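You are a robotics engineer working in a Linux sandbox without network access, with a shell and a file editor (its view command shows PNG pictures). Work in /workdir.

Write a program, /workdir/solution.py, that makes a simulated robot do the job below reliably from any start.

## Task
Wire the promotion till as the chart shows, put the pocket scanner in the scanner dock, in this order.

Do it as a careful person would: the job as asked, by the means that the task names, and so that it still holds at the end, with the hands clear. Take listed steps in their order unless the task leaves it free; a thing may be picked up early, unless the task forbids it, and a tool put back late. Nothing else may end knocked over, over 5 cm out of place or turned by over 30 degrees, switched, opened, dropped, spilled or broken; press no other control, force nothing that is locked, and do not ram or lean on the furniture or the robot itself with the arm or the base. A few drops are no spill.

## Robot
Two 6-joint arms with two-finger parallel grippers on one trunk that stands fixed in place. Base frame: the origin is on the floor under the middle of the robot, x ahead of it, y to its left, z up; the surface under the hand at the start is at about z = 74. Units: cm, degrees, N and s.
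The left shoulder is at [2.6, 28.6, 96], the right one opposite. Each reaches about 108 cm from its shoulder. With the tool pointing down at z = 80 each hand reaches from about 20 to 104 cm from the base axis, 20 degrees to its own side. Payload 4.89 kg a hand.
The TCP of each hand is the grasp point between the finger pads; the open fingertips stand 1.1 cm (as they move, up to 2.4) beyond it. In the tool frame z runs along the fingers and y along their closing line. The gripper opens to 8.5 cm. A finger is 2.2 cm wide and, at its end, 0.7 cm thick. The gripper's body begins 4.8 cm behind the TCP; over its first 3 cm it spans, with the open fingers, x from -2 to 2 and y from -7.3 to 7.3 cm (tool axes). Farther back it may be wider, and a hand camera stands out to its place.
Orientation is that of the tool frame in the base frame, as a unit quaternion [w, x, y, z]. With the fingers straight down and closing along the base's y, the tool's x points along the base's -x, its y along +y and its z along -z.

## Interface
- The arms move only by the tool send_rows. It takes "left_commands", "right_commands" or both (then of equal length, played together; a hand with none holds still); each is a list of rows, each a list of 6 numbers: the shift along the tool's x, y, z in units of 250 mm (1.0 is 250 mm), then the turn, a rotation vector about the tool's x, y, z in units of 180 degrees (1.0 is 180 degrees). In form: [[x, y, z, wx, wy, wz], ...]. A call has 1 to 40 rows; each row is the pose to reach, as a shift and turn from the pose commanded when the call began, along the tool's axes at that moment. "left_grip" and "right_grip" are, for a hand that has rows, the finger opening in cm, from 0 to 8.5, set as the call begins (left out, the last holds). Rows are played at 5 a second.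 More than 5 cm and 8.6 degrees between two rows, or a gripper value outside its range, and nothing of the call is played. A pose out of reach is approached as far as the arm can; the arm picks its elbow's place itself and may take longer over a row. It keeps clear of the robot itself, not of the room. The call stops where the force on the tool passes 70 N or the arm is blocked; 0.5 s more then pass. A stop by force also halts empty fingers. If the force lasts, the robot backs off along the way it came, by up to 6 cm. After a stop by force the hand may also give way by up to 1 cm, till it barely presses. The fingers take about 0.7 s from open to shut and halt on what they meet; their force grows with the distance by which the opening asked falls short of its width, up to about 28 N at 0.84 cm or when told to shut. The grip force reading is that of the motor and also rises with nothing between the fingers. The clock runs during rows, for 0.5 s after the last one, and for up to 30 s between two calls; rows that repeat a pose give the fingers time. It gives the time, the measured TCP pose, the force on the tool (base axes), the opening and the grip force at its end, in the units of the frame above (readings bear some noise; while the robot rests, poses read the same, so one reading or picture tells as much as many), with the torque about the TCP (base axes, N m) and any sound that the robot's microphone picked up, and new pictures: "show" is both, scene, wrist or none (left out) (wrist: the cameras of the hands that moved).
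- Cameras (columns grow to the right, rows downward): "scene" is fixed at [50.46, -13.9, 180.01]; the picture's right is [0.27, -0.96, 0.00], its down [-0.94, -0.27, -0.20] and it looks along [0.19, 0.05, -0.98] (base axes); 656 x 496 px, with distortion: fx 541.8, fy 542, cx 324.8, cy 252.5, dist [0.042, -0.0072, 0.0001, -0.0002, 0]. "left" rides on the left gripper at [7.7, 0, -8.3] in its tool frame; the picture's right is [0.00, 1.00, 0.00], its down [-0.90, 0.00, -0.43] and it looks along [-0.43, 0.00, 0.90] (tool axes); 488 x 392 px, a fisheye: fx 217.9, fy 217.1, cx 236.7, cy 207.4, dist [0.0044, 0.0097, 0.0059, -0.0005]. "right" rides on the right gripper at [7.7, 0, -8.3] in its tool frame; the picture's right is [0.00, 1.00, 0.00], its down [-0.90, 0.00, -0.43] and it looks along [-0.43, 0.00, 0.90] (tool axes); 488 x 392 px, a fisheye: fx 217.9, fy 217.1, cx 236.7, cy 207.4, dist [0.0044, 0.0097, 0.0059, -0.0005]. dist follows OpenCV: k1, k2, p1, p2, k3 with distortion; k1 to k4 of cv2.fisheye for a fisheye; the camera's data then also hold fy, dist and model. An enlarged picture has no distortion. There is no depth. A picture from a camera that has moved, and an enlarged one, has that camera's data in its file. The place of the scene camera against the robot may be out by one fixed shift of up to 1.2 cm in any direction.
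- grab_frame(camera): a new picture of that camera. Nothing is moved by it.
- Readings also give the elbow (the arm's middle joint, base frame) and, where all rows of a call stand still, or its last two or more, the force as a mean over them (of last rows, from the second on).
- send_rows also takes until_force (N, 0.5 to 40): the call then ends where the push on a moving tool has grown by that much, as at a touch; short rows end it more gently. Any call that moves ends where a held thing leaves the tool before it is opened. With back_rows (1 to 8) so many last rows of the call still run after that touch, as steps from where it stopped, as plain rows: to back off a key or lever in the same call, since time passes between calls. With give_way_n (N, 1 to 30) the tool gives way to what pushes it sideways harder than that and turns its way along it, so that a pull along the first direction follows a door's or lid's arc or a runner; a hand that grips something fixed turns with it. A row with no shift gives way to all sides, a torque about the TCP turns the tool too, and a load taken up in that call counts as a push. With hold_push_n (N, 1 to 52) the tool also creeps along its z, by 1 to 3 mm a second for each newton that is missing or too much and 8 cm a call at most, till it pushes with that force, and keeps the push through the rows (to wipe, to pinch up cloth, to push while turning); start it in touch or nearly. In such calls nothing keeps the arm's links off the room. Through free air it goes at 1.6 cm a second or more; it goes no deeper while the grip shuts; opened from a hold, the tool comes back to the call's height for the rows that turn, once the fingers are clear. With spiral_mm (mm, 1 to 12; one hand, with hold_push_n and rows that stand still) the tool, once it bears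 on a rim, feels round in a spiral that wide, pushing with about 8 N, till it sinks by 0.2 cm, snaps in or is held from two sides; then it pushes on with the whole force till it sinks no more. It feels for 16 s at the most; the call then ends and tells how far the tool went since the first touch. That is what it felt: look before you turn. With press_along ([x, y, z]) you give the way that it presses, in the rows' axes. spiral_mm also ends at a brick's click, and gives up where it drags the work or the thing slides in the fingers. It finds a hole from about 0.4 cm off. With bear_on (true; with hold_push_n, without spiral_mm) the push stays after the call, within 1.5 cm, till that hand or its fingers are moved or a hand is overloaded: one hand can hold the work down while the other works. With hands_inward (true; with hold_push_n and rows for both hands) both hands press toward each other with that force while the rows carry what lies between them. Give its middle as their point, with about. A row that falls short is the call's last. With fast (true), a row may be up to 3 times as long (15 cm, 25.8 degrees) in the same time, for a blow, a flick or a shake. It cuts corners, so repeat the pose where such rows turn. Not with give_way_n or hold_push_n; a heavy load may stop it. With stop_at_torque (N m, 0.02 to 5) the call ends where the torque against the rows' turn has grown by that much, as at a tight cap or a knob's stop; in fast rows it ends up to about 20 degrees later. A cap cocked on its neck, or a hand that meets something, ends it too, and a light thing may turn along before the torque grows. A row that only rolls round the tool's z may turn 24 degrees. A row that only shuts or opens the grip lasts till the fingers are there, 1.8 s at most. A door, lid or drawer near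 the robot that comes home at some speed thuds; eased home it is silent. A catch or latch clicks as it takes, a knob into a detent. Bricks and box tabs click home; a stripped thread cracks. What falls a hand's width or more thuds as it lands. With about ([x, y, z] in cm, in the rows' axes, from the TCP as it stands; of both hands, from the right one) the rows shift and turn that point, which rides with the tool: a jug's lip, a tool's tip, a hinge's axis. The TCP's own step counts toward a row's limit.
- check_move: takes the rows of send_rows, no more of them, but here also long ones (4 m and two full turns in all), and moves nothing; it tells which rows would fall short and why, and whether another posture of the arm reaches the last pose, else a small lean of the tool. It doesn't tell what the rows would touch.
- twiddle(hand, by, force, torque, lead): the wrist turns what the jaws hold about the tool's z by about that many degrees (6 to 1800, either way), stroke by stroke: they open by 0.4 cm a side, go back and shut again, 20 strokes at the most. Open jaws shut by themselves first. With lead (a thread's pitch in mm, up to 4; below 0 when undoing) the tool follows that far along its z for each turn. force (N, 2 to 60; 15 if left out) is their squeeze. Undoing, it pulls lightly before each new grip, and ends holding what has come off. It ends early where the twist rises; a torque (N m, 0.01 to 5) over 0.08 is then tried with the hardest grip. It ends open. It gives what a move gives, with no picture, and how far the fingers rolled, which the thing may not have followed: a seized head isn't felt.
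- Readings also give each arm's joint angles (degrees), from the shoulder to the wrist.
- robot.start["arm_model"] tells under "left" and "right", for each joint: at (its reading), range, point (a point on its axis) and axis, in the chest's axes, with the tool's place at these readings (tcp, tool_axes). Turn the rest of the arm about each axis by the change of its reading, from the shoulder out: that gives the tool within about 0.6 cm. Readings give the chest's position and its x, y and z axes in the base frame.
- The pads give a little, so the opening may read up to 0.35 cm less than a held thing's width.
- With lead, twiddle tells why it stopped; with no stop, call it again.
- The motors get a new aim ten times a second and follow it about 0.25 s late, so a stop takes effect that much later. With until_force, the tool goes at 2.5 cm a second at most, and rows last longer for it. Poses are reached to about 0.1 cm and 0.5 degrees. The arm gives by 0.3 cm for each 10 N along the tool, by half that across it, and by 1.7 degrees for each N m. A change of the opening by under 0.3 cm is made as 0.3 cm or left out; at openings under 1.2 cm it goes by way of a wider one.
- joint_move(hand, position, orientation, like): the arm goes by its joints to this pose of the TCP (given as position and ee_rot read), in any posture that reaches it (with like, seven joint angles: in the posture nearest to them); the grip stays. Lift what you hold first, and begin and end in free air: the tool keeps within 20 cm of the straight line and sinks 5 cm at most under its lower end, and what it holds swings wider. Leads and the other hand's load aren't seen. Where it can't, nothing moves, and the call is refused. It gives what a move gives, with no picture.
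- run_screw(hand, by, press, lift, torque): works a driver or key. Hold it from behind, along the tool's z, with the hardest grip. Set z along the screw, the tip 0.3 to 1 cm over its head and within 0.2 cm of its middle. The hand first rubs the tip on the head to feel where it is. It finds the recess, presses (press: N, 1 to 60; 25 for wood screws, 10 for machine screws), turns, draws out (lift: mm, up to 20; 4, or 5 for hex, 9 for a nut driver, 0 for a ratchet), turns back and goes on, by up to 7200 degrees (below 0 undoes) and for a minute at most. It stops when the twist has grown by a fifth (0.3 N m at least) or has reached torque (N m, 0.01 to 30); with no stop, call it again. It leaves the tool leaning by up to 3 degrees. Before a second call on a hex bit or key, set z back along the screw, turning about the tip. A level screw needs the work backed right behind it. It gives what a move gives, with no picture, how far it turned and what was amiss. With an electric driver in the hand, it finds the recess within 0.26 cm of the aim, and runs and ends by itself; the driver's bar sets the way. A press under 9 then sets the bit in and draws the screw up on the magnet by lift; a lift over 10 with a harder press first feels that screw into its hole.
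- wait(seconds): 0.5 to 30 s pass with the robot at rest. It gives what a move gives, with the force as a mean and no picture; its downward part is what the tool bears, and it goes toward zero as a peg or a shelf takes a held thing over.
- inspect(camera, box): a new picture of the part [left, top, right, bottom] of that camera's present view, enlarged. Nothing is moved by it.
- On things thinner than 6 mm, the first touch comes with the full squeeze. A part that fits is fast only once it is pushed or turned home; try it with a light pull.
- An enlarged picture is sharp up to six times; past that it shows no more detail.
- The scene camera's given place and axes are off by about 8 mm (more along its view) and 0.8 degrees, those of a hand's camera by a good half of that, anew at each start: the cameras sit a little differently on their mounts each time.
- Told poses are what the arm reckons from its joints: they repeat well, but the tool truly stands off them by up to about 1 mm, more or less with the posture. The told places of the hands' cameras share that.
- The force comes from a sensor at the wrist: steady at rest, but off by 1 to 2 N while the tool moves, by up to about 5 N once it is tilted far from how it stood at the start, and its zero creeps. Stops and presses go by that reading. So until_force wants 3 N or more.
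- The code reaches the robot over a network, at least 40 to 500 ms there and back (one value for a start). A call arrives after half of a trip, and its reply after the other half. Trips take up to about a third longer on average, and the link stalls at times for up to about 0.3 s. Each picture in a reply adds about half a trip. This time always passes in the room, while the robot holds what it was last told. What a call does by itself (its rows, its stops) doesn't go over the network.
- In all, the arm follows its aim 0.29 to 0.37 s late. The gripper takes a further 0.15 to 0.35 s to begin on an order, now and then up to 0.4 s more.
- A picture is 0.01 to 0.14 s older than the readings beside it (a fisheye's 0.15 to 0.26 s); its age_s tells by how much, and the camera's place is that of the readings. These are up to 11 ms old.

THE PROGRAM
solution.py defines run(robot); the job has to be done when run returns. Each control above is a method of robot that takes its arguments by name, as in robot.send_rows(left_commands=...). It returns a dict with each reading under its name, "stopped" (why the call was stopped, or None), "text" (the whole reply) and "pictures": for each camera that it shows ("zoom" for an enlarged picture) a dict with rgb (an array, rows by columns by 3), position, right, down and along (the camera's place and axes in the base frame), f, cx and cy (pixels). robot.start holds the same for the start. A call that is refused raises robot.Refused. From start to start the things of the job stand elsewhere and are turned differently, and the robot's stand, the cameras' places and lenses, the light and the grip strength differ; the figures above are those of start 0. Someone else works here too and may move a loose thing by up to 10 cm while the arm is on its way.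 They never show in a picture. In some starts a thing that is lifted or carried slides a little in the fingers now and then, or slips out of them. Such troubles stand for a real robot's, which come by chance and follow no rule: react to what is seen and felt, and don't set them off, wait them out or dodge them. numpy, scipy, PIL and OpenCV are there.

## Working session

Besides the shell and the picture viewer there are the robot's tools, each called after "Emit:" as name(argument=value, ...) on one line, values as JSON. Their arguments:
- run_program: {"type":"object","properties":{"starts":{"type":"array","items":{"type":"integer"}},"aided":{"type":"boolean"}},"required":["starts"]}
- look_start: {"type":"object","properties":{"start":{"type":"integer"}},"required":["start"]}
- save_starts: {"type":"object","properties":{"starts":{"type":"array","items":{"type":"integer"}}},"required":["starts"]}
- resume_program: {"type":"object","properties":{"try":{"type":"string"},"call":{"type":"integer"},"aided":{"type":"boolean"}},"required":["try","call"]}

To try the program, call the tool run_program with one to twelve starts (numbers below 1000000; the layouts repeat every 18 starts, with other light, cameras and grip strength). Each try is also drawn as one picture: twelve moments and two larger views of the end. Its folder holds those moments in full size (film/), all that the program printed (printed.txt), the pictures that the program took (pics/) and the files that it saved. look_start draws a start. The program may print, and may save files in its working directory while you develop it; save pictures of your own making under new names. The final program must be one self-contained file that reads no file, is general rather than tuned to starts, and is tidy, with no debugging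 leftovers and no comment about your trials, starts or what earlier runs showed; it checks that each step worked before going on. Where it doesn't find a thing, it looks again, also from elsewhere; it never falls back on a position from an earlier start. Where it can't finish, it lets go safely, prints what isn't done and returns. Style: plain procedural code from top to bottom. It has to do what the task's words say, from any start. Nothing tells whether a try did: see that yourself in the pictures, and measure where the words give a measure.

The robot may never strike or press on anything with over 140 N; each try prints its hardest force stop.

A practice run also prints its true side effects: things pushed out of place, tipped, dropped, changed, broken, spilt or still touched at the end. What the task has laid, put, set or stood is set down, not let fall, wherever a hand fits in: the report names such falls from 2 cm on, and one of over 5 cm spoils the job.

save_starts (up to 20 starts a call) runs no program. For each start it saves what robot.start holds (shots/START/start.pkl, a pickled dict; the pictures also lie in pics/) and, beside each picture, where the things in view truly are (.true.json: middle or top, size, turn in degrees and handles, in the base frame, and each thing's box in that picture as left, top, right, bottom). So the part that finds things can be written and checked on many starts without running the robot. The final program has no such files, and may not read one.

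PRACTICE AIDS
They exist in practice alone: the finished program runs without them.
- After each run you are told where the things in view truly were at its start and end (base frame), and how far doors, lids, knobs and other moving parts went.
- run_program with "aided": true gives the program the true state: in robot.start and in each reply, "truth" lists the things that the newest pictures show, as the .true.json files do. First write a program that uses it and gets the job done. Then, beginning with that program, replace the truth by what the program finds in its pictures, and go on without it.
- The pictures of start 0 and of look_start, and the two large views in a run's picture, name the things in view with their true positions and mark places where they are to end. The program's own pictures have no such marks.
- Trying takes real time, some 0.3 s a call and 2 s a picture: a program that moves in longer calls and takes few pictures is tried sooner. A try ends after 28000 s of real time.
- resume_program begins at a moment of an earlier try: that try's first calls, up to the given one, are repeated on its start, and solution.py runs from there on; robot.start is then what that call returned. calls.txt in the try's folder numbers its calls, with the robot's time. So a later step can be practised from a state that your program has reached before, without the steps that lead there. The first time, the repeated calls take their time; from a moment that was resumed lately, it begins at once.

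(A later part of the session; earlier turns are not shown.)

```bash
cd /workdir && wc -l main.py && sed -n 1,420p main.py
```

```text
1135 main.py
"""Wire the promotion till as its chart shows, then put the pocket scanner in its dock.

Everything is found with the two hand cameras. Lengths are in cm, angles in degrees and
forces in N. A pose is a pair (position, axes), the axes being the columns of a matrix.
A plug's and a socket's x axis points the way that the plug goes in.
"""
import itertools

import cv2
import numpy as np
from scipy.ndimage import gaussian_filter1d
from scipy.optimize import least_squares
from scipy.spatial.transform import Rotation

# The wiring chart: lead, socket on the till, device. Each socket is framed in its lead's colour.
CHART = (("yellow", "CARD", "card reader"),
         ("blue", "DISPLAY", "customer display"),
         ("green", "BELL", "call bell"),
         ("white", "SCAN", "scanner dock"),
         ("red", "PRINT", "receipt printer"))

COUNTER_Z = 74.0
COUNTER_FRONT = 24.0                        # from the row of devices to the counter's edge
SOCKET_Z = COUNTER_Z + 3.0
FRAME_HALF = np.array([1.45, 1.1])          # the coloured frame round a socket, outside
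FRAME_BAND = 0.2
# How a frame differs from its housing in red, green and blue; the last is green on a light one.
FRAME_CONTRASTS = (("yellow", (0.70, 0.63, 0.30)), ("blue", (0.11, 0.33, 0.93)), ("white", (0.54, 0.56, 0.62)),
                   ("red", (0.97, 0.18, 0.14)), ("green", (0.30, 0.87, 0.37)), ("green", (-0.57, -0.41, -0.70)))
PLUG_HALF = np.array([1.4, 0.79, 0.6])      # a plug's body
PLUG_ROUNDING = 0.22
PIN_LENGTH = {"yellow": 1.3, "blue": 0.9, "green": 1.0, "white": 0.9, "red": 0.9}
PLUG_OPENING = 2.3                          # of the fingers, to go round a plug
AIMS = ((0, 0), (0, 0), (0, 0.2), (0, -0.2), (0.2, 0), (-0.2, 0))   # beside and above a socket's middle
HOME_WITHIN = 0.17                          # a plug that is seen to stick out by more isn't home
ROUND_PIN = "green"                         # the one plug that goes in at any roll
SCANNER_HALF = np.array([1.4, 2.3, 5.0])
SCANNER_ROUNDING = 0.7
POCKET_FLOOR = np.array([4.6, 0.0, -0.4])   # from the dock's socket
POCKET_DEPTH = 3.4
# Housings, as boxes from their socket: from and to what depth, half width, height.
HOUSINGS = {"till": [(0, 13, 3.8, 6.0), (9, 13, 3.8, 10.0)],
            "card reader": [(0, 12, 3.7, 6.0)],
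            "customer display": [(0, 7, 4.1, 5.5), (4, 7.5, 5.6, 16.5)],
            "call bell": [(0, 6.5, 3.4, 5.5), (0.6, 6, 2.7, 8.5)],
            "scanner dock": [(0, 7.6, 3.7, 6.1)],
            "receipt printer": [(0, 14, 6.1, 8.6), (3, 14, 5.5, 10.0)]}

CAMERA_PLACE = np.array([7.7, 0.0, -8.3])   # in the tool frame
CAMERA_AXES = np.array([[0, 1, 0], [-0.903, 0, -0.429], [-0.429, 0, 0.903]]).T
FINGER_REACH = 2.4                          # nearly shut fingertips, beyond the TCP
TOOL_DOWN = np.diag([-1.0, 1.0, -1.0])
TRAVEL_Z = 93.0
HANDS = ("left", "right")
REST = {"left": (55.0, 45.0, 105.0), "right": (55.0, -45.0, 105.0)}
UP = np.array([0.0, 0.0, 1.0])
CORNERS = np.array(list(itertools.product((-1.0, 1.0), repeat=3)))


# ---------------------------------------------------------------- geometry

def unit(vectors):
    return vectors / np.linalg.norm(vectors, axis=-1, keepdims=True)


def turn(x=0.0, y=0.0, z=0.0):
    """The rotation about x, then y, then z."""
    return Rotation.from_euler("xyz", (x, y, z), degrees=True).as_matrix()


def angles(axes):
    """Roll, pitch and yaw, as turn() takes them."""
    return Rotation.from_matrix(axes).as_euler("xyz", degrees=True)


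def tool_axes(lean, yaw=0.0):
    """Fingers down and leaning forward by `lean`, the camera behind them."""
    return turn(0, -lean, yaw) @ TOOL_DOWN


def nudged(pose, change):
    """The pose shifted by change[:3] and turned by change[3:], along its own axes."""
    return pose[0] + pose[1] @ change[:3], pose[1] @ turn(*change[3:])


def seen_from(frame, pose):
    return (pose[0] - frame[0]) @ frame[1], frame[1].T @ pose[1]


def placed(frame, pose):
    return frame[0] + frame[1] @ pose[0], frame[1] @ pose[1]


def tool_for(goal, held):
    """The tool pose that brings a thing held at `held` to `goal`."""
    axes = goal[1] @ held[1].T
    return goal[0] - axes @ held[0], axes


def raised(pose, height):
    return pose[0] + height * UP, pose[1]


def solve(misfit, start, spread):
    """Least squares that forgives stray pixels; the unknowns are expected within `spread` of 0."""
    def residuals(x):
        error = misfit(x)
        return np.concatenate([np.sign(error) * np.sqrt(np.log1p(error ** 2)), x / spread])
    return least_squares(residuals, start, x_scale=spread, max_nfev=25).x


# ---------------------------------------------------------------- moving

def tool_pose(job, hand):
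    w, x, y, z = job["reply"][hand + "_ee_rot"]
    return (np.array(job["reply"][hand + "_position"], float),
            Rotation.from_quat((x, y, z, w)).as_matrix())


def finger_gap(job, hand):
    return job["reply"][hand + "_finger_gap"]


def row_to(job, hand, goal):
    shift, axes = seen_from(tool_pose(job, hand), goal)
    return np.concatenate([shift / 25, Rotation.from_matrix(axes).as_rotvec() / np.pi])


def send(job, hand, rows, opening=None, **options):
    options[hand + "_commands"] = np.asarray(rows, float).tolist()
    if opening is not None:
        options[hand + "_grip"] = float(opening)
    job["reply"] = job["robot"].send_rows(**options)
    return job["reply"]


def move(job, hand, goal, step=4.0, opening=None, **options):
    """Goes straight to the goal, `step` cm a row, and settles. True if it got there."""
    row = row_to(job, hand, goal)
    rows = max(np.linalg.norm(row[:3]) * 25 / step, np.linalg.norm(row[3:]) * 180 / min(7.5, 4 * step))
    count = int(np.clip(np.ceil(rows), 1, 37))
    shares = np.minimum(np.arange(1, count + 4) / count, 1)
    reply = send(job, hand, np.outer(shares, row), opening, **options)
    return not reply["stopped"] and np.linalg.norm(tool_pose(job, hand)[0] - goal[0]) < 0.6


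def move_exactly(job, hand, goal, step):
    """A move, with a second one to take out what the first has missed."""
    if not move(job, hand, goal, step):
        return False
    return np.linalg.norm(tool_pose(job, hand)[0] - goal[0]) < 0.06 or move(job, hand, goal, step)


def set_fingers(job, hand, opening):
    send(job, hand, np.zeros((3, 6)), opening)
    return finger_gap(job, hand)


def rise(job, hand, height=TRAVEL_Z):
    here = tool_pose(job, hand)
    if here[0][2] < height - 1:
        move(job, hand, raised(here, height - here[0][2]), 3.0)


def travel(job, hand, goal, opening=None):
    """Takes an empty hand over everything on the counter to the goal, the other one aside."""
    other = "left" if hand == "right" else "right"
    if abs(tool_pose(job, other)[0][1] - goal[0][1]) < 45:
        rest(job, other)
    rise(job, hand)
    above = raised(goal, max(0.0, TRAVEL_Z - goal[0][2]))
    if not move(job, hand, above, opening=opening):
        return False
    return goal[0][2] >= TRAVEL_Z or move(job, hand, goal, 3.0)


def rest(job, hand):
    if np.linalg.norm(tool_pose(job, hand)[0] - REST[hand]) > 2:
        rise(job, hand)
        move(job, hand, (np.array(REST[hand]), tool_axes(10)))


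def reachable(job, hand, goal):
    reply = job["robot"].check_move(**{hand + "_commands": [row_to(job, hand, goal).tolist()]})
    return "every row is in reach" in reply["text"]


def hand_for(position):
    return "left" if position[1] > 0 else "right"


def obstacles(job):
    """The housings, the plugs that are in and the scanner, each as (pose, half size)."""
    boxes = []
    for socket in job["sockets"]:
        for near, far, half_width, height in HOUSINGS[socket["device"]]:
            middle = np.array([(near + far) / 2, 0, height / 2 + COUNTER_Z - SOCKET_Z])
            boxes.append((placed(socket["pose"], (middle, np.eye(3))),
                          np.array([(far - near) / 2, half_width, height / 2])))
        if socket["wired"]:
            boxes.append((seat(socket, 0.5), PLUG_HALF + (0.5, 0, 0)))
    if job["scanner"] is not None:
        boxes.append((job["scanner"], SCANNER_HALF))
    return boxes


def clearance(boxes, tool, opening):
    """The least distance between the gripper, with its camera and wrist, and the boxes."""
    side = opening / 2
    sections = [(0, 1.1, side + 0.7, FINGER_REACH), (0, 1.1, side + 1.0, 0.5), (0, 1.4, side + 1.8, -1.4),
                (0, 1.9, side + 3.2, -3.0), (0, 2.0, 6.6, -4.8), (0, 2.0, 7.0, -6.5), (0, 3.0, 6.8, -8.0),
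                (0, 3.8, 4.0, -8.5), (0, 4.2, 4.2, -11.0), (0, 4.5, 4.5, -14.0), (0, 5.0, 5.0, -17.0),
                (7.5, 2.2, 2.2, -7.0), (7.5, 3.0, 2.2, -10.5)]
    across = np.linspace(-1, 1, 5)
    points = np.array([(x + a * half_x, b * half_y, z)
                       for x, half_x, half_y, z in sections for a in across for b in across])
    points = tool[0] + points @ tool[1].T
    least = np.inf
    for (centre, axes), half in boxes:
        outside = np.abs((points - centre) @ axes) - half
        distance = np.linalg.norm(np.maximum(outside, 0), axis=1) + np.minimum(outside.max(axis=1), 0)
        least = min(least, distance.min())
    return least


# ---------------------------------------------------------------- pictures

def project(picture, points):
    local = (np.asarray(points, float) - picture["pose"][0]) @ picture["pose"][1]
    if picture.get("model") == "fisheye":
        radius = np.hypot(local[..., 0], local[..., 1]) + 1e-9
        angle = np.arctan2(radius, local[..., 2])
        scale = angle * np.polyval([*picture["dist"][::-1], 1], angle ** 2) / radius
    else:
        scale = 1 / np.maximum(local[..., 2], 1e-3)
    return (local[..., :2] * scale[..., None] * (picture["f"], picture.get("fy", picture["f"]))
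            + (picture["cx"], picture["cy"]))


def sample(image, pixels):
    pixels = pixels.astype(np.float32)
    return cv2.remap(image, pixels[..., 0], pixels[..., 1], cv2.INTER_LINEAR)


def grid(xs, ys, z):
    x, y = np.meshgrid(xs, ys, indexing="ij")
    return np.stack([x, y, np.full_like(x, z)], axis=-1)


def develop(job, hand, picture):
    """Adds the camera's corrected pose, and the colours with the counter's tint taken out."""
    picture = dict(picture)
    told = (np.array(picture["position"], float),
            np.array([picture["right"], picture["down"], picture["along"]], float).T)
    picture["pose"] = nudged(told, job["mounting"][hand])
    rgb = picture["rgb"].astype(np.float32)
    strip = sample(rgb, project(picture, grid(np.arange(68, 79, 0.5), np.arange(-35, 60, 0.5), COUNTER_Z)))
    strip = strip[strip.min(axis=2) > 0]
    if len(strip) > 600:
        job["tints"][hand].append(np.median(strip / strip.mean(axis=1, keepdims=True), axis=0))
    tint = np.median(job["tints"][hand] or [np.ones(3)], axis=0)
    picture["colours"] = np.float32(rgb / tint / max(np.percentile(rgb.mean(axis=2), 75), 20))
    return picture


def wide_view(job, hand):
    return develop(job, hand, job["robot"].grab_frame(camera=hand)["pictures"][hand])


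def close_view(job, hand, point, radius):
    """An enlarged picture of what lies within `radius` of the point."""
    lens = dict(job["robot"].start["pictures"][hand])
    lens["pose"] = nudged(placed(tool_pose(job, hand), (CAMERA_PLACE, CAMERA_AXES)), job["mounting"][hand])
    height, width = lens["rgb"].shape[:2]
    reach = lens["f"] * np.arctan(radius / np.linalg.norm(point - lens["pose"][0]))
    centre = np.clip(project(lens, point), reach, (width - reach, height - reach))
    box = [int(value) for value in (*(centre - reach), *(centre + reach))]
    return develop(job, hand, job["robot"].inspect(camera=hand, box=box)["pictures"]["zoom"])


def aim(point, distance, lean, yaw=0.0):
    """The tool pose from which the camera sees the point at that distance, clear of the fingers."""
    axes = tool_axes(lean, yaw)
    return point - axes @ (CAMERA_PLACE + distance * CAMERA_AXES[:, 2]), axes


def strength(colours, colour):
    """How much of a colour there is; the bare counter has none of any, lit or in shadow."""
    red, green, blue = np.moveaxis(colours, -1, 0)
    if colour == "yellow":
        return np.minimum(red, green) - blue
    if colour == "blue":
        return blue - np.maximum(red, green)
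    if colour == "green":
        return green - np.maximum(red, blue)
    if colour == "red":
        return red - np.maximum(green, blue)
    if colour == "teal":
        return np.minimum(green, blue) - red - 0.5 * np.abs(blue - green)
    return blue - red


def likeness(picture, colour):
    """From 0 to 1: whether each pixel shows a thing of that colour, whatever its shading."""
    colours = cv2.GaussianBlur(picture["colours"], (0, 0), 0.7 if "model" in picture else 1.2)
    low, high = {"yellow": (0.07, 0.18), "blue": (0.10, 0.20), "green": (0.03, 0.10), "red": (0.10, 0.22),
                 "teal": (0.03, 0.07), "white": (0.015, 0.045)}[colour]
    share = strength(colours, colour) / (colours.sum(axis=2) + 0.15)
    like = np.clip((share - low) / (high - low), 0, 1)
    if colour == "white":
        like *= np.clip((colours.min(axis=2) - 0.3) / 0.2, 0, 1) * np.clip((0.16 - share) / 0.04, 0, 1)
    return like.astype(np.float32)


def trace(picture, score, like, pose, edge, reach):
    """Looks across a model's edge points for where the score falls most steeply.

    Returns the points that were seen, the pixels where they were, and the edges' normals there.
    """
    points, outward, along = edge
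    world = pose[0] + points @ pose[1].T
    pixels = project(picture, world)
    tangent = unit(project(picture, world + 0.01 * along @ pose[1].T) - pixels)
    normal = tangent[:, ::-1] * (1, -1)
    normal *= np.sign(np.sum(normal * (project(picture, world + 0.01 * outward @ pose[1].T) - pixels),
                             axis=1, keepdims=True))
    margin = 4
    span = max(3, int(reach * picture["f"] / np.linalg.norm(pose[0] - picture["pose"][0])))
    steps = np.arange(-span - margin, span + margin + 1)
    lines = [pixels[:, None] + steps[:, None] * normal[:, None] + k * tangent[:, None] for k in (-3, -1, 1, 3)]
    fall = -gaussian_filter1d(np.mean([sample(score, line) for line in lines], axis=0), 1.3, axis=1, order=1)
    merit = fall[:, margin:-margin]
    if like is not None:
        inside = np.mean([sample(like, line) for line in lines], axis=0)
        merit = merit * (0.1 + inside[:, :-2 * margin]) * (1.1 - inside[:, 2 * margin:])
    rows, best = np.arange(len(points)), merit.argmax(axis=1) + margin
    for _ in range(2):
        best = np.clip(best + np.argmax([fall[rows, best + k] for k in (-1, 0, 1)], axis=0) - 1, 1, len(steps) - 2)
    before, peak, after = (fall[rows, best + k] for k in (-1, 0, 1))
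    offset = steps[best] + np.clip(0.5 * (after - before) / np.maximum(2 * peak - before - after, 1e-9), -1, 1)
    height, width = score.shape
    seen = ((peak > 0.2 * np.percentile(peak, 75)) & (np.abs(offset) < span + 0.5)
            & np.all((pixels > span) & (pixels < (width - span, height - span)), axis=1))
    return points[seen], (pixels + offset[:, None] * normal)[seen], normal[seen]


def misfit(picture, pose, traced):
    """By how many pixels the traced edge points miss the model at that pose."""
    points, pixels, normal = traced
    return np.sum((project(picture, pose[0] + points @ pose[1].T) - pixels) * normal, axis=1)


def outline(half, rounding, eye):
    """Points on the silhouette of a rounded box seen from `eye`, in the box's own frame."""
    corners = CORNERS * (half - rounding)
    view = unit(-eye)
    right = unit(np.cross(view, (0.3, 0.9, 0.1)))
    rays = corners - eye
    flat = np.stack([rays @ right, rays @ np.cross(view, right)], axis=1) / (rays @ view)[:, None]
    ring = corners[cv2.convexHull(np.float32(1000 * flat), returnPoints=False).ravel()]
    ends = np.roll(ring, -1, axis=0)
    normals = unit(np.cross(ring - eye, ends - eye))
    normals *= np.sign(np.sum(normals * ring, axis=1, keepdims=True))
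    points, outward = [], []
    for start, end, normal, next_normal in zip(ring, ends, normals, np.roll(normals, -1, axis=0)):
        count = int(np.linalg.norm(end - start) / (half.max() / 14)) + 1
        points += [start + (end - start) * (k + 0.5) / count for k in range(count)] + [end, end]
        outward += [normal] * count + [unit(2 * normal + next_normal), unit(normal + 2 * next_normal)]
    outward = np.array(outward)
    points = np.array(points) + rounding * outward
    return points, outward, unit(np.cross(outward, points - eye))


def edges_of(colour, eye):
    """The scanner's silhouette, or a plug's without the stretch that its boot and cable cover."""
    if colour == "teal":
        return outline(SCANNER_HALF, SCANNER_ROUNDING, eye)
    edge = outline(PLUG_HALF, PLUG_ROUNDING, eye)
    points = edge[0]
    boot = np.outer(np.linspace(-PLUG_HALF[0], -PLUG_HALF[0] - 1.6, 12), (1, 0, 0))
    clear = np.linalg.norm(np.cross(unit(points - eye)[:, None], boot - eye), axis=2).min(axis=1) > 0.44
    if colour == "white":    # its pin may look as white as its body
        clear &= (points[:, 0] < PLUG_HALF[0] - 0.3) | (np.abs(points[:, 1]) > 0.56)
    return tuple(part[clear] for part in edge)


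def edge_images(picture, colour):
    """A score that falls at the edge of a thing of that colour, and where its inside is."""
    score, inside = strength(picture["colours"], colour), likeness(picture, colour)
    if colour == "white":
        score = score + 0.2 * np.minimum(picture["colours"][..., 2], 0.45)
    if colour == "teal":
        inside = np.maximum(inside, likeness(picture, "red"))    # the scanner's window
    return score, inside


def fit_thing(pictures, colour, expected, spread, starts, reaches):
    """Fits the silhouette of a plug or the scanner to the pictures.

    Each start is a change to the expected pose; the edges are sought within each of the
    reaches in turn. Returns the best pose and the share of its outline that was confirmed.
    The size is left a little free, as light and blur make a thing look larger or smaller.
    """
    images = [edge_images(p, colour) for p in pictures]
    best_pose, best_share = expected, 0.0
    for start in starts:
        change = np.array([*start, 0], float)
        for reach in reaches:
            pose = nudged(expected, change[:6])
            edges = [edges_of(colour, seen_from(pose, p["pose"])[0]) for p in pictures]
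            traces = [trace(p, *image, (pose[0], pose[1] * (1 + change[6])), edge, reach)
                      for p, image, edge in zip(pictures, images, edges)]

            def errors(x):
                position, axes = nudged(expected, x[:6])
                return np.concatenate([misfit(p, (position, axes * (1 + x[6])), t) for p, t in zip(pictures, traces)])
            change = solve(lambda x: errors(x) / max(1.0, 12 * reach), change, np.array([*spread, 0.012]))
        share = np.sum(np.exp(-(errors(change) / 2.5) ** 2)) / sum(len(edge[0]) for edge in edges)
        if share > best_share:
            best_pose, best_share = nudged(expected, change[:6]), share
```

```bash
cd /workdir && sed -n 420,800p main.py
```

```text
            best_pose, best_share = nudged(expected, change[:6]), share
    return best_pose, best_share


def along_sight(eye, pose, direction, distance):
    """The pose slid along the line of sight till it has come that far in the given direction."""
    sight = pose[0] - eye
    return pose[0] + sight * distance / (sight @ direction), pose[1]


def resting(picture, pose, half, rounding):
    """Settles a box that was seen just above or below the counter onto it."""
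    height = pose[0][2] - np.abs(pose[1][2]) @ (half - rounding) - rounding - COUNTER_Z
    return along_sight(picture["pose"][0], pose, UP, -height) if height < 0.2 else pose


# ---------------------------------------------------------------- sockets

def frame_matches(picture, xs, ys, zs):
    """How well a socket's frame matches at each x, y and z, and its contrast in colour there."""
    cell = ys[1] - ys[0]
    pad = np.ceil((FRAME_HALF + FRAME_BAND) / cell).astype(int)
    y, z = np.meshgrid(*[(np.arange(8 * k + 4) - 4 * k - 1.5) * cell / 4 for k in pad], indexing="ij")
    off_band = np.abs(np.maximum(np.abs(y) - FRAME_HALF[0], np.abs(z) - FRAME_HALF[1]) + FRAME_BAND / 2)
    band, window = (cv2.resize(np.float32(off_band < width), None, fx=0.25, fy=0.25, interpolation=cv2.INTER_AREA)
                    for width in (FRAME_BAND / 2, FRAME_BAND * 1.5))
    window /= window.sum()
    band -= np.sum(band * window)
    kernel = band * window / np.sqrt(np.sum(band ** 2 * window))
    y, z = np.meshgrid(ys[0] + cell * np.arange(-pad[0], len(ys) + pad[0]),
                       zs[0] + cell * np.arange(-pad[1], len(zs) + pad[1]), indexing="ij")
    matches, contrasts = [], []
    for x in xs:
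        flat = sample(picture["colours"], project(picture, np.stack([np.full_like(y, x), y, z], axis=-1)))
        contrast, mean, square = (cv2.filter2D(image, -1, k)[pad[0]:-pad[0], pad[1]:-pad[1]]
                                  for image, k in ((flat, kernel), (flat, window), (flat ** 2, window)))
        variance = np.maximum(square - mean ** 2, 0).sum(axis=2)
        matches.append(np.linalg.norm(contrast, axis=2) / np.sqrt(variance + 0.03 ** 2))
        contrasts.append(contrast)
    return np.array(matches), np.array(contrasts)


def frame_colour(contrast):
    """The colour of a frame that differs from its housing by this red, green and blue, or None."""
    apart, colour = min((np.linalg.norm(unit(contrast) - usual), name) for name, usual in FRAME_CONTRASTS)
    return colour if apart < 0.25 else None


def frames_in(picture):
    """The likely frames in a picture of the row of devices: (match, colour, position)."""
    xs = np.arange(70, 105, 0.8)
    ys = picture["pose"][0][1] + np.arange(-22, 22, 0.1)
    matches, contrasts = frame_matches(picture, xs, ys, SOCKET_Z + np.arange(-1.5, 1.55, 0.1))
    found = []
    while matches.max() > 0.42:
        i, j, k = np.unravel_index(matches.argmax(), matches.shape)
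        found.append((matches[i, j, k], frame_colour(contrasts[i, j, k]), np.array([xs[i], ys[j], SOCKET_Z])))
        matches[np.ix_(np.abs(xs - xs[i]) < 5, np.abs(ys - ys[j]) < 3)] = 0
    return found


def row_of(frames):
    """The x of the row in which the clearest frames lie."""
    return np.median([position[0] for _, _, position in sorted(frames, key=lambda frame: -frame[0])[:12]])


def name_sockets(frames):
    """Sorts frames into the chart's ten sockets; there are none if one is missing."""
    chosen = []
    for _, colour, (x, y, z) in sorted(frames, key=lambda frame: -frame[0]):
        if abs(x - row_of(frames)) < 3.5 and all(abs(y - other[1]) > 2.8 for _, other in chosen):
            chosen.append((colour, np.array([row_of(frames), y, z])))
    pairs = [[position for name, position in chosen if name == colour][:2] for colour, _, _ in CHART]
    if min(map(len, pairs)) < 2:
        return []
    till_y = np.median([position[1] for pair in pairs for position in pair])
    sockets = []
    for (colour, label, device), pair in zip(CHART, pairs):
        on_till, on_device = sorted(pair, key=lambda position: abs(position[1] - till_y))
        for name, housing, position in ((f"the till's {label} socket", "till", on_till),
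                                        (f"the {device}", device, on_device)):
            sockets.append({"colour": colour, "name": name, "device": housing,
                            "pose": (position, np.eye(3)), "wired": False, "misses": 0})
    return sockets


def find_sockets(job):
    """Looks along the row of devices, and again from other places till all sockets are seen."""
    frames = []
    for back, aside in ((20, 0), (13, 8), (18, -8), (11, 3)):
        x = (row_of(frames) if frames else 84) - back
        for y in np.array([-2, -20, -38, 12, 32, 52]) + aside:
            hand = hand_for((x, y))
            if travel(job, hand, (np.array([x, y, TRAVEL_Z]), tool_axes(35)), opening=8.5):
                ahead = placed(tool_pose(job, hand), (CAMERA_PLACE + 30 * CAMERA_AXES[:, 2], np.eye(3)))[0]
                frames += [frame for frame in frames_in(close_view(job, hand, ahead + 2 * UP, 14)) if frame[1]]
        job["sockets"] = name_sockets(frames)
        if job["sockets"]:
            return True
    return False


def frame_edges():
    """Points on the outer and inner edges of a frame's band, in the socket's own frame."""
    points, outward, along = [], [], []
    for axis, side, inset in itertools.product((0, 1), (-1, 1), (0, 1)):
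        normal, tangent = side * np.eye(3)[1 + axis], np.eye(3)[2 - axis]
        for distance in np.linspace(-1, 1, 14) * (FRAME_HALF[1 - axis] - 0.35):
            points.append(normal * (FRAME_HALF[axis] - inset * FRAME_BAND) + tangent * distance)
            outward.append(normal * (1 - 2 * inset))
            along.append(tangent)
    return np.array(points), np.array(outward), np.array(along)


def fit_frame(picture, socket):
    """The socket's pose and its traced frame in a close picture, or None if it isn't clear."""
    x, y, z = socket["pose"][0]
    xs, ys, zs = x + np.arange(-1.8, 1.9, 0.3), y + np.arange(-1.2, 1.2, 0.05), z + np.arange(-1.6, 1.6, 0.05)
    matches, contrasts = frame_matches(picture, xs, ys, zs)
    i, j, k = np.unravel_index(matches.argmax(), matches.shape)
    score = (picture["colours"] @ unit(contrasts[i, j, k])).astype(np.float32)
    expected, edge = (np.array([xs[i], ys[j], zs[k]]), np.eye(3)), frame_edges()
    change = np.zeros(6)
    for reach in (0.12, 0.08, 0.05):
        traced = trace(picture, score, None, nudged(expected, change), edge, reach)
        change = solve(lambda x: misfit(picture, nudged(expected, x), traced), change,
                       np.array([1, 1, 1, 0.1, 0.1, 2]))
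    pose = nudged(expected, change)
    if np.sum(np.abs(misfit(picture, pose, traced)) < 1.5) < 0.55 * len(edge[0]):
        return None
    return pose, traced


def calibrate(job, hand, sockets):
    """Finds how the camera sits on the hand, from several views of one socket's frame."""
    for socket in sockets:
        views = []
        for distance, lean, yaw in ((23, 15, 0), (23, 15, 40), (34, 40, 25), (34, 15, 0), (34, 40, -25), (23, 15, -40)):
            goal = aim(socket["pose"][0], distance, lean, yaw)
            if move(job, hand, goal) if views else travel(job, hand, goal, opening=8.5):
                picture = close_view(job, hand, socket["pose"][0], 4.2)
                fitted = fit_frame(picture, socket)
                if fitted:
                    views.append((picture, fitted[1]))
        if len(views) < 5:
            continue

        def errors(x):
            pose = nudged(socket["pose"], x[6:])
            return np.concatenate([misfit({**p, "pose": nudged(p["pose"], x[:6])}, pose, t) for p, t in views])
        change = np.zeros(12)
        for pixel in (20, 4):
            change = solve(lambda x: errors(x) / pixel, change,
                           np.array([0.6, 0.6, 0.6, 0.8, 0.8, 0.8, 3, 3, 0.02, 0.02, 0.02, 3]))
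        if np.median(np.abs(errors(change))) < 3:
            job["mounting"][hand] = change[:6]
            return True
    return False


def measure_socket(job, hand, socket):
    """Takes a close look at a socket, with the hand held as it will be for plugging."""
    for distance, lean, yaw in ((20, 20, 0), (22, 30, 20), (22, 30, -20)):
        if travel(job, hand, aim(socket["pose"][0], distance, lean, yaw), opening=6.0):
            picture = close_view(job, hand, socket["pose"][0], 3.6)
            fitted = fit_frame(picture, socket)
            if fitted:
                position, axes = along_sight(picture["pose"][0], fitted[0], UP, SOCKET_Z - fitted[0][0][2])
                socket["pose"] = position, turn(z=angles(axes)[2])
                return True
    return False


def seat(socket, out=0.0):
    """The pose of a plug's body when it is that far from home."""
    return placed(socket["pose"], (np.array([-PLUG_HALF[0] - out, 0, 0]), np.eye(3)))


# ---------------------------------------------------------------- plugs

def plug_template(yaw, cell):
    """Weights that favour a body with a boot behind it and nothing of that colour round it."""
    offsets = cell * np.arange(-int(3.3 / cell), int(3.3 / cell) + 1)
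    x, y, _ = np.moveaxis(grid(offsets, offsets, 0.0) @ turn(z=yaw), -1, 0)
    y = np.abs(y)
    body = (np.abs(x) < PLUG_HALF[0] - 0.1) & (y < PLUG_HALF[1] - 0.1)
    boot = (x < -PLUG_HALF[0] - 0.3) & (x > -3.0) & (y < 0.2)
    beside = (np.abs(x) < PLUG_HALF[0]) & (y > 1.15) & (y < 1.6)
    behind = (x < -PLUG_HALF[0] - 0.5) & (x > -2.8) & (y > 0.6) & (y < 1.3)
    return np.float32(0.75 * body / body.sum() + 0.25 * boot / boot.sum()
                      - 0.6 * beside / beside.sum() - 0.3 * behind / behind.sum())


def without(picture, like, boxes):
    """The likeness with the boxes blanked out."""
    like = like.copy()
    faces = np.array([p for p in itertools.product(np.linspace(-1, 1, 5), repeat=3) if np.abs(p).max() == 1])
    for (centre, axes), half in boxes:
        pixels = project(picture, centre + (faces * (half + 0.15)) @ axes.T)
        cv2.fillConvexPoly(like, cv2.convexHull(np.int32(np.round(pixels))), 0)
    return like


def plugs_in(job, picture, colour, least):
    """The rough poses of the loose plugs of a colour in a view from above, the clearest first."""
    cell = 0.12
    row = [socket["pose"][0][1] for socket in job["sockets"]]
    xs = row_x(job) + np.arange(-27, 8, cell)
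    ys = picture["pose"][0][1] + np.arange(-24, 24, cell)
    like = without(picture, likeness(picture, colour), obstacles(job))
    flat = sample(like, project(picture, grid(xs, ys, COUNTER_Z + 0.75)))
    yaws = np.arange(-180, 180, 7.5)
    matches = np.array([cv2.filter2D(flat, -1, plug_template(yaw, cell)) for yaw in yaws])
    x, y = np.meshgrid(xs, ys, indexing="ij")
    matches *= (x > row_x(job) - COUNTER_FRONT) & (y > min(row) - 16) & (y < max(row) + 16)
    plugs = []
    while matches.max() > least and len(plugs) < 2:
        k, i, j = np.unravel_index(matches.argmax(), matches.shape)
        plugs.append((np.array([xs[i], ys[j], COUNTER_Z + PLUG_HALF[2]]), turn(z=yaws[k])))
        matches *= np.hypot(x - xs[i], y - ys[j]) > 3.2
    return plugs


def row_x(job):
    return np.median([socket["pose"][0][0] for socket in job["sockets"]])


def find_plug(job, hand, socket, other):
    """Looks for the end of the lead that lies on this socket's side; None if it isn't seen."""
    y = socket["pose"][0][1]
    side = np.sign(y - other["pose"][0][1])
    for back, aside, least in ((4, 0, 0.82), (10, -12 * side, 0.82), (10, 12 * side, 0.8), (16, 0, 0.75), (0, 5, 0.7)):
        if travel(job, hand, (np.array([row_x(job) - back, y + aside, 94.0]), tool_axes(10)), opening=8.5):
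            plugs = plugs_in(job, wide_view(job, hand), socket["colour"], least)
            if other["wired"] and plugs:
                return plugs[0]
            if len(plugs) == 2 or plugs and side * (plugs[0][0][1] - (y + other["pose"][0][1]) / 2) > 0:
                return max(plugs, key=lambda plug: side * plug[0][1])
    return None


def fit_lying_plug(job, hand, colour, rough):
    """The plug's exact pose from a close picture, or None if it isn't there."""
    picture = close_view(job, hand, rough[0], 3.6)
    roll, _, yaw = angles(rough[1])
    level = rough[0], turn(z=yaw)
    spread, reaches = (1, 1, 0.15, 30, 3, 20), (0.6, 0.3, 0.12, 0.06)
    plug, share = fit_thing([picture], colour, level, spread, [(0, 0, 0, roll, 0, 0)], reaches)
    if share < 0.9:
        starts = [(0, 0, 0.2, roll, 0, 0) for roll in (-60, -30, 30, 60, 90)]
        starts += [(x, 0, 0, 0, 0, yaw) for x in (-0.6, 0.6) for yaw in (-15, 15)]
        other = fit_thing([picture], colour, level, spread, starts, reaches)
        if other[1] > share + 0.05:
            plug, share = other
    # An inner edge is easily taken for an end, so the ends are sought once more from nearby.
    roll, _, yaw = angles(plug[1])
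    other = fit_thing([picture], colour, (plug[0], turn(z=yaw)), spread,
                      [(x, 0, 0, roll, 0, 0) for x in np.arange(-0.8, 0.5, 0.2)], (0.1, 0.06, 0.06))
    if other[1] > share + 0.02:
        plug, share = other
    return resting(picture, plug, PLUG_HALF, PLUG_ROUNDING) if share > 0.6 else None


def plug_grasp(plug, lean):
    """The tool pose that takes the plug square by its sides, as low as the counter allows."""
    roll, pitch, yaw = angles(plug[1])
    axes = turn((roll + 45) % 90 - 45, np.clip(pitch, -10, 10), yaw) @ tool_axes(lean)
    position = plug[0] - 0.3 * plug[1][:, 0] - axes[:, 2] * (FINGER_REACH - 0.25)
    tips = position + (CORNERS * (1.1, PLUG_OPENING / 2 + 0.7, 0) + (0, 0, FINGER_REACH)) @ axes.T
    return position + axes[:, 2] * min(0, tips[:, 2].min() - COUNTER_Z - 0.12) / -axes[2, 2], axes


def choose_lean(job, hand, plug):
    """The lean that keeps the gripper off the devices while it takes the plug, or None."""
    boxes = obstacles(job)
    rooms = {}
    for lean in (15, 25, 35):
        grasp = plug_grasp(plug, lean)
        if reachable(job, hand, raised(grasp, 9)):
            rooms[lean] = min(clearance(boxes, raised(grasp, height), PLUG_OPENING) for height in (0, 2, 4, 6, 9))
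            if rooms[lean] > 0.6:
                break
    lean = max(rooms, key=rooms.get, default=None)
    return lean if lean is not None and rooms[lean] > -0.3 else None


def lower_onto(job, hand, goal, tolerance):
    """Lowers the fingers gently to the goal. True unless they came to rest on something."""
    move(job, hand, raised(goal, 1.6), 1.0)
    move(job, hand, goal, 0.4, until_force=5)
    return tool_pose(job, hand)[0][2] < goal[0][2] + tolerance


def sidle_up(job, hand, grasp):
    """Comes along the plug to the grasp from where the fingers find room. True if they got there."""
    ahead = np.cross(grasp[1][:, 1], UP)
    for distance in (-2.4, 2.4, -4.0, -5.5):
        move(job, hand, raised(tool_pose(job, hand), 1.2), 1.0)
        entry = grasp[0] + distance * ahead, grasp[1]
        if clearance(obstacles(job), entry, PLUG_OPENING) > 0.3 and lower_onto(job, hand, entry, 0.55):
            level = max(0.0, tool_pose(job, hand)[0][2] - grasp[0][2])
            return move(job, hand, raised(grasp, level), 0.3, until_force=12)
    return False


def grip_plug(job, hand, plug, any_roll):
    """Shuts the fingers on the plug. Returns its pose in the tool frame, or None."""
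    if abs(set_fingers(job, hand, 0) - 2 * PLUG_HALF[1]) > (0.55 if any_roll else 0.15):
        set_fingers(job, hand, PLUG_OPENING)
        return None
    position, axes = seen_from(tool_pose(job, hand), plug)
    return position * (1, 0, 1), axes


def pick_plug(job, hand, colour, plug):
    """Takes the plug from the counter. Returns its pose in the tool frame, or None."""
    for height in (9.0, 3.0):
        lean = choose_lean(job, hand, plug)
        if lean is None:
            return None
        hover = raised(plug_grasp(plug, lean), height)
        if not (travel(job, hand, hover, PLUG_OPENING) if height > 5 else move(job, hand, hover, 2.0)):
            return None
        plug = fit_lying_plug(job, hand, colour, plug)
        if plug is None:
            return None
    grasp = plug_grasp(plug, lean)
    if lower_onto(job, hand, grasp, 0.3) or sidle_up(job, hand, grasp):
        return grip_plug(job, hand, plug, colour == ROUND_PIN)
    return None


def fit_held_plug(job, hand, colour, held):
    """Sees how the plug now sits in the fingers. Returns its pose in the tool frame, or None."""
    tool = tool_pose(job, hand)
    heading = unit(held[1][:, 0] * (1, 0, 1))
    width = np.array([0.0, 1.0, 0.0])
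    square = placed(tool, (held[0] * (1, 0, 1), np.array([heading, width, np.cross(heading, width)]).T))
    gap = finger_gap(job, hand)
    rolls = [0] if abs(gap - 1.6) < 0.08 else [90, -90] if gap < 1.3 else [-60, -25, 25, 60]
    spread = (0.3, 0.05, 0.2, 0.1, 4, 0.1) if rolls == [0] else (0.3, 0.05, 0.2, 60, 4, 0.1)
    picture = close_view(job, hand, square[0], 2.7)
    plug, share = fit_thing([picture], colour, square, spread,
                            [(0, 0, 0, roll, 0, 0) for roll in rolls], (0.5, 0.25, 0.12, 0.06))
    if share < 0.45:
        starts = [(x, 0, 0, roll, pitch, 0) for roll in rolls for x in (-0.9, 0, 0.9) for pitch in (-15, 0, 15)]
        plug, share = fit_thing([picture], colour, square, spread, starts, (0.5, 0.25, 0.12, 0.06))
    return seen_from(tool, plug) if share > 0.35 else None


def has_slid(held, seen):
    """Whether the plug's front is seen higher or lower in the picture than where it was taken."""
    before, now = (position + axes[:, 0] * PLUG_HALF[0] - CAMERA_PLACE for position, axes in (held, seen))
    return abs(np.degrees(np.arctan2(now[0], now[2]) - np.arctan2(before[0], before[2]))) > 1.2


def holding(job, hand):
    return finger_gap(job, hand) > 1.0 and job["reply"][hand + "_finger_force"] > 5


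def plugging_pose(socket, held, out):
    """The tool pose that holds the plug in line with the socket, that far from home.

    After each miss the aim lies a little to another side.
    """
    goal = nudged(seat(socket, out), np.array([0, *AIMS[socket["misses"] % len(AIMS)], 0, 0, 0]))
    if socket["colour"] == ROUND_PIN:
        sideways = held[1][1]
        goal = goal[0], goal[1] @ turn(x=-np.degrees(np.arctan2(sideways[2], sideways[1])))
    return tool_for(goal, held)


def carry_plug(job, hand, socket, held):
    """Brings the held plug before the socket. Returns how it then sits in the fingers, or None."""
    here = tool_pose(job, hand)
    lifted = raised(here, max(SOCKET_Z - placed(here, held)[0][2], 1.0))
    ready = plugging_pose(socket, held, PIN_LENGTH[socket["colour"]] + 2.2)
    behind = plugging_pose(socket, held, 6.0)
    if clearance(obstacles(job), plugging_pose(socket, held, 0), finger_gap(job, hand)) < -0.5:
        return None
    path = [lifted, ready]
```

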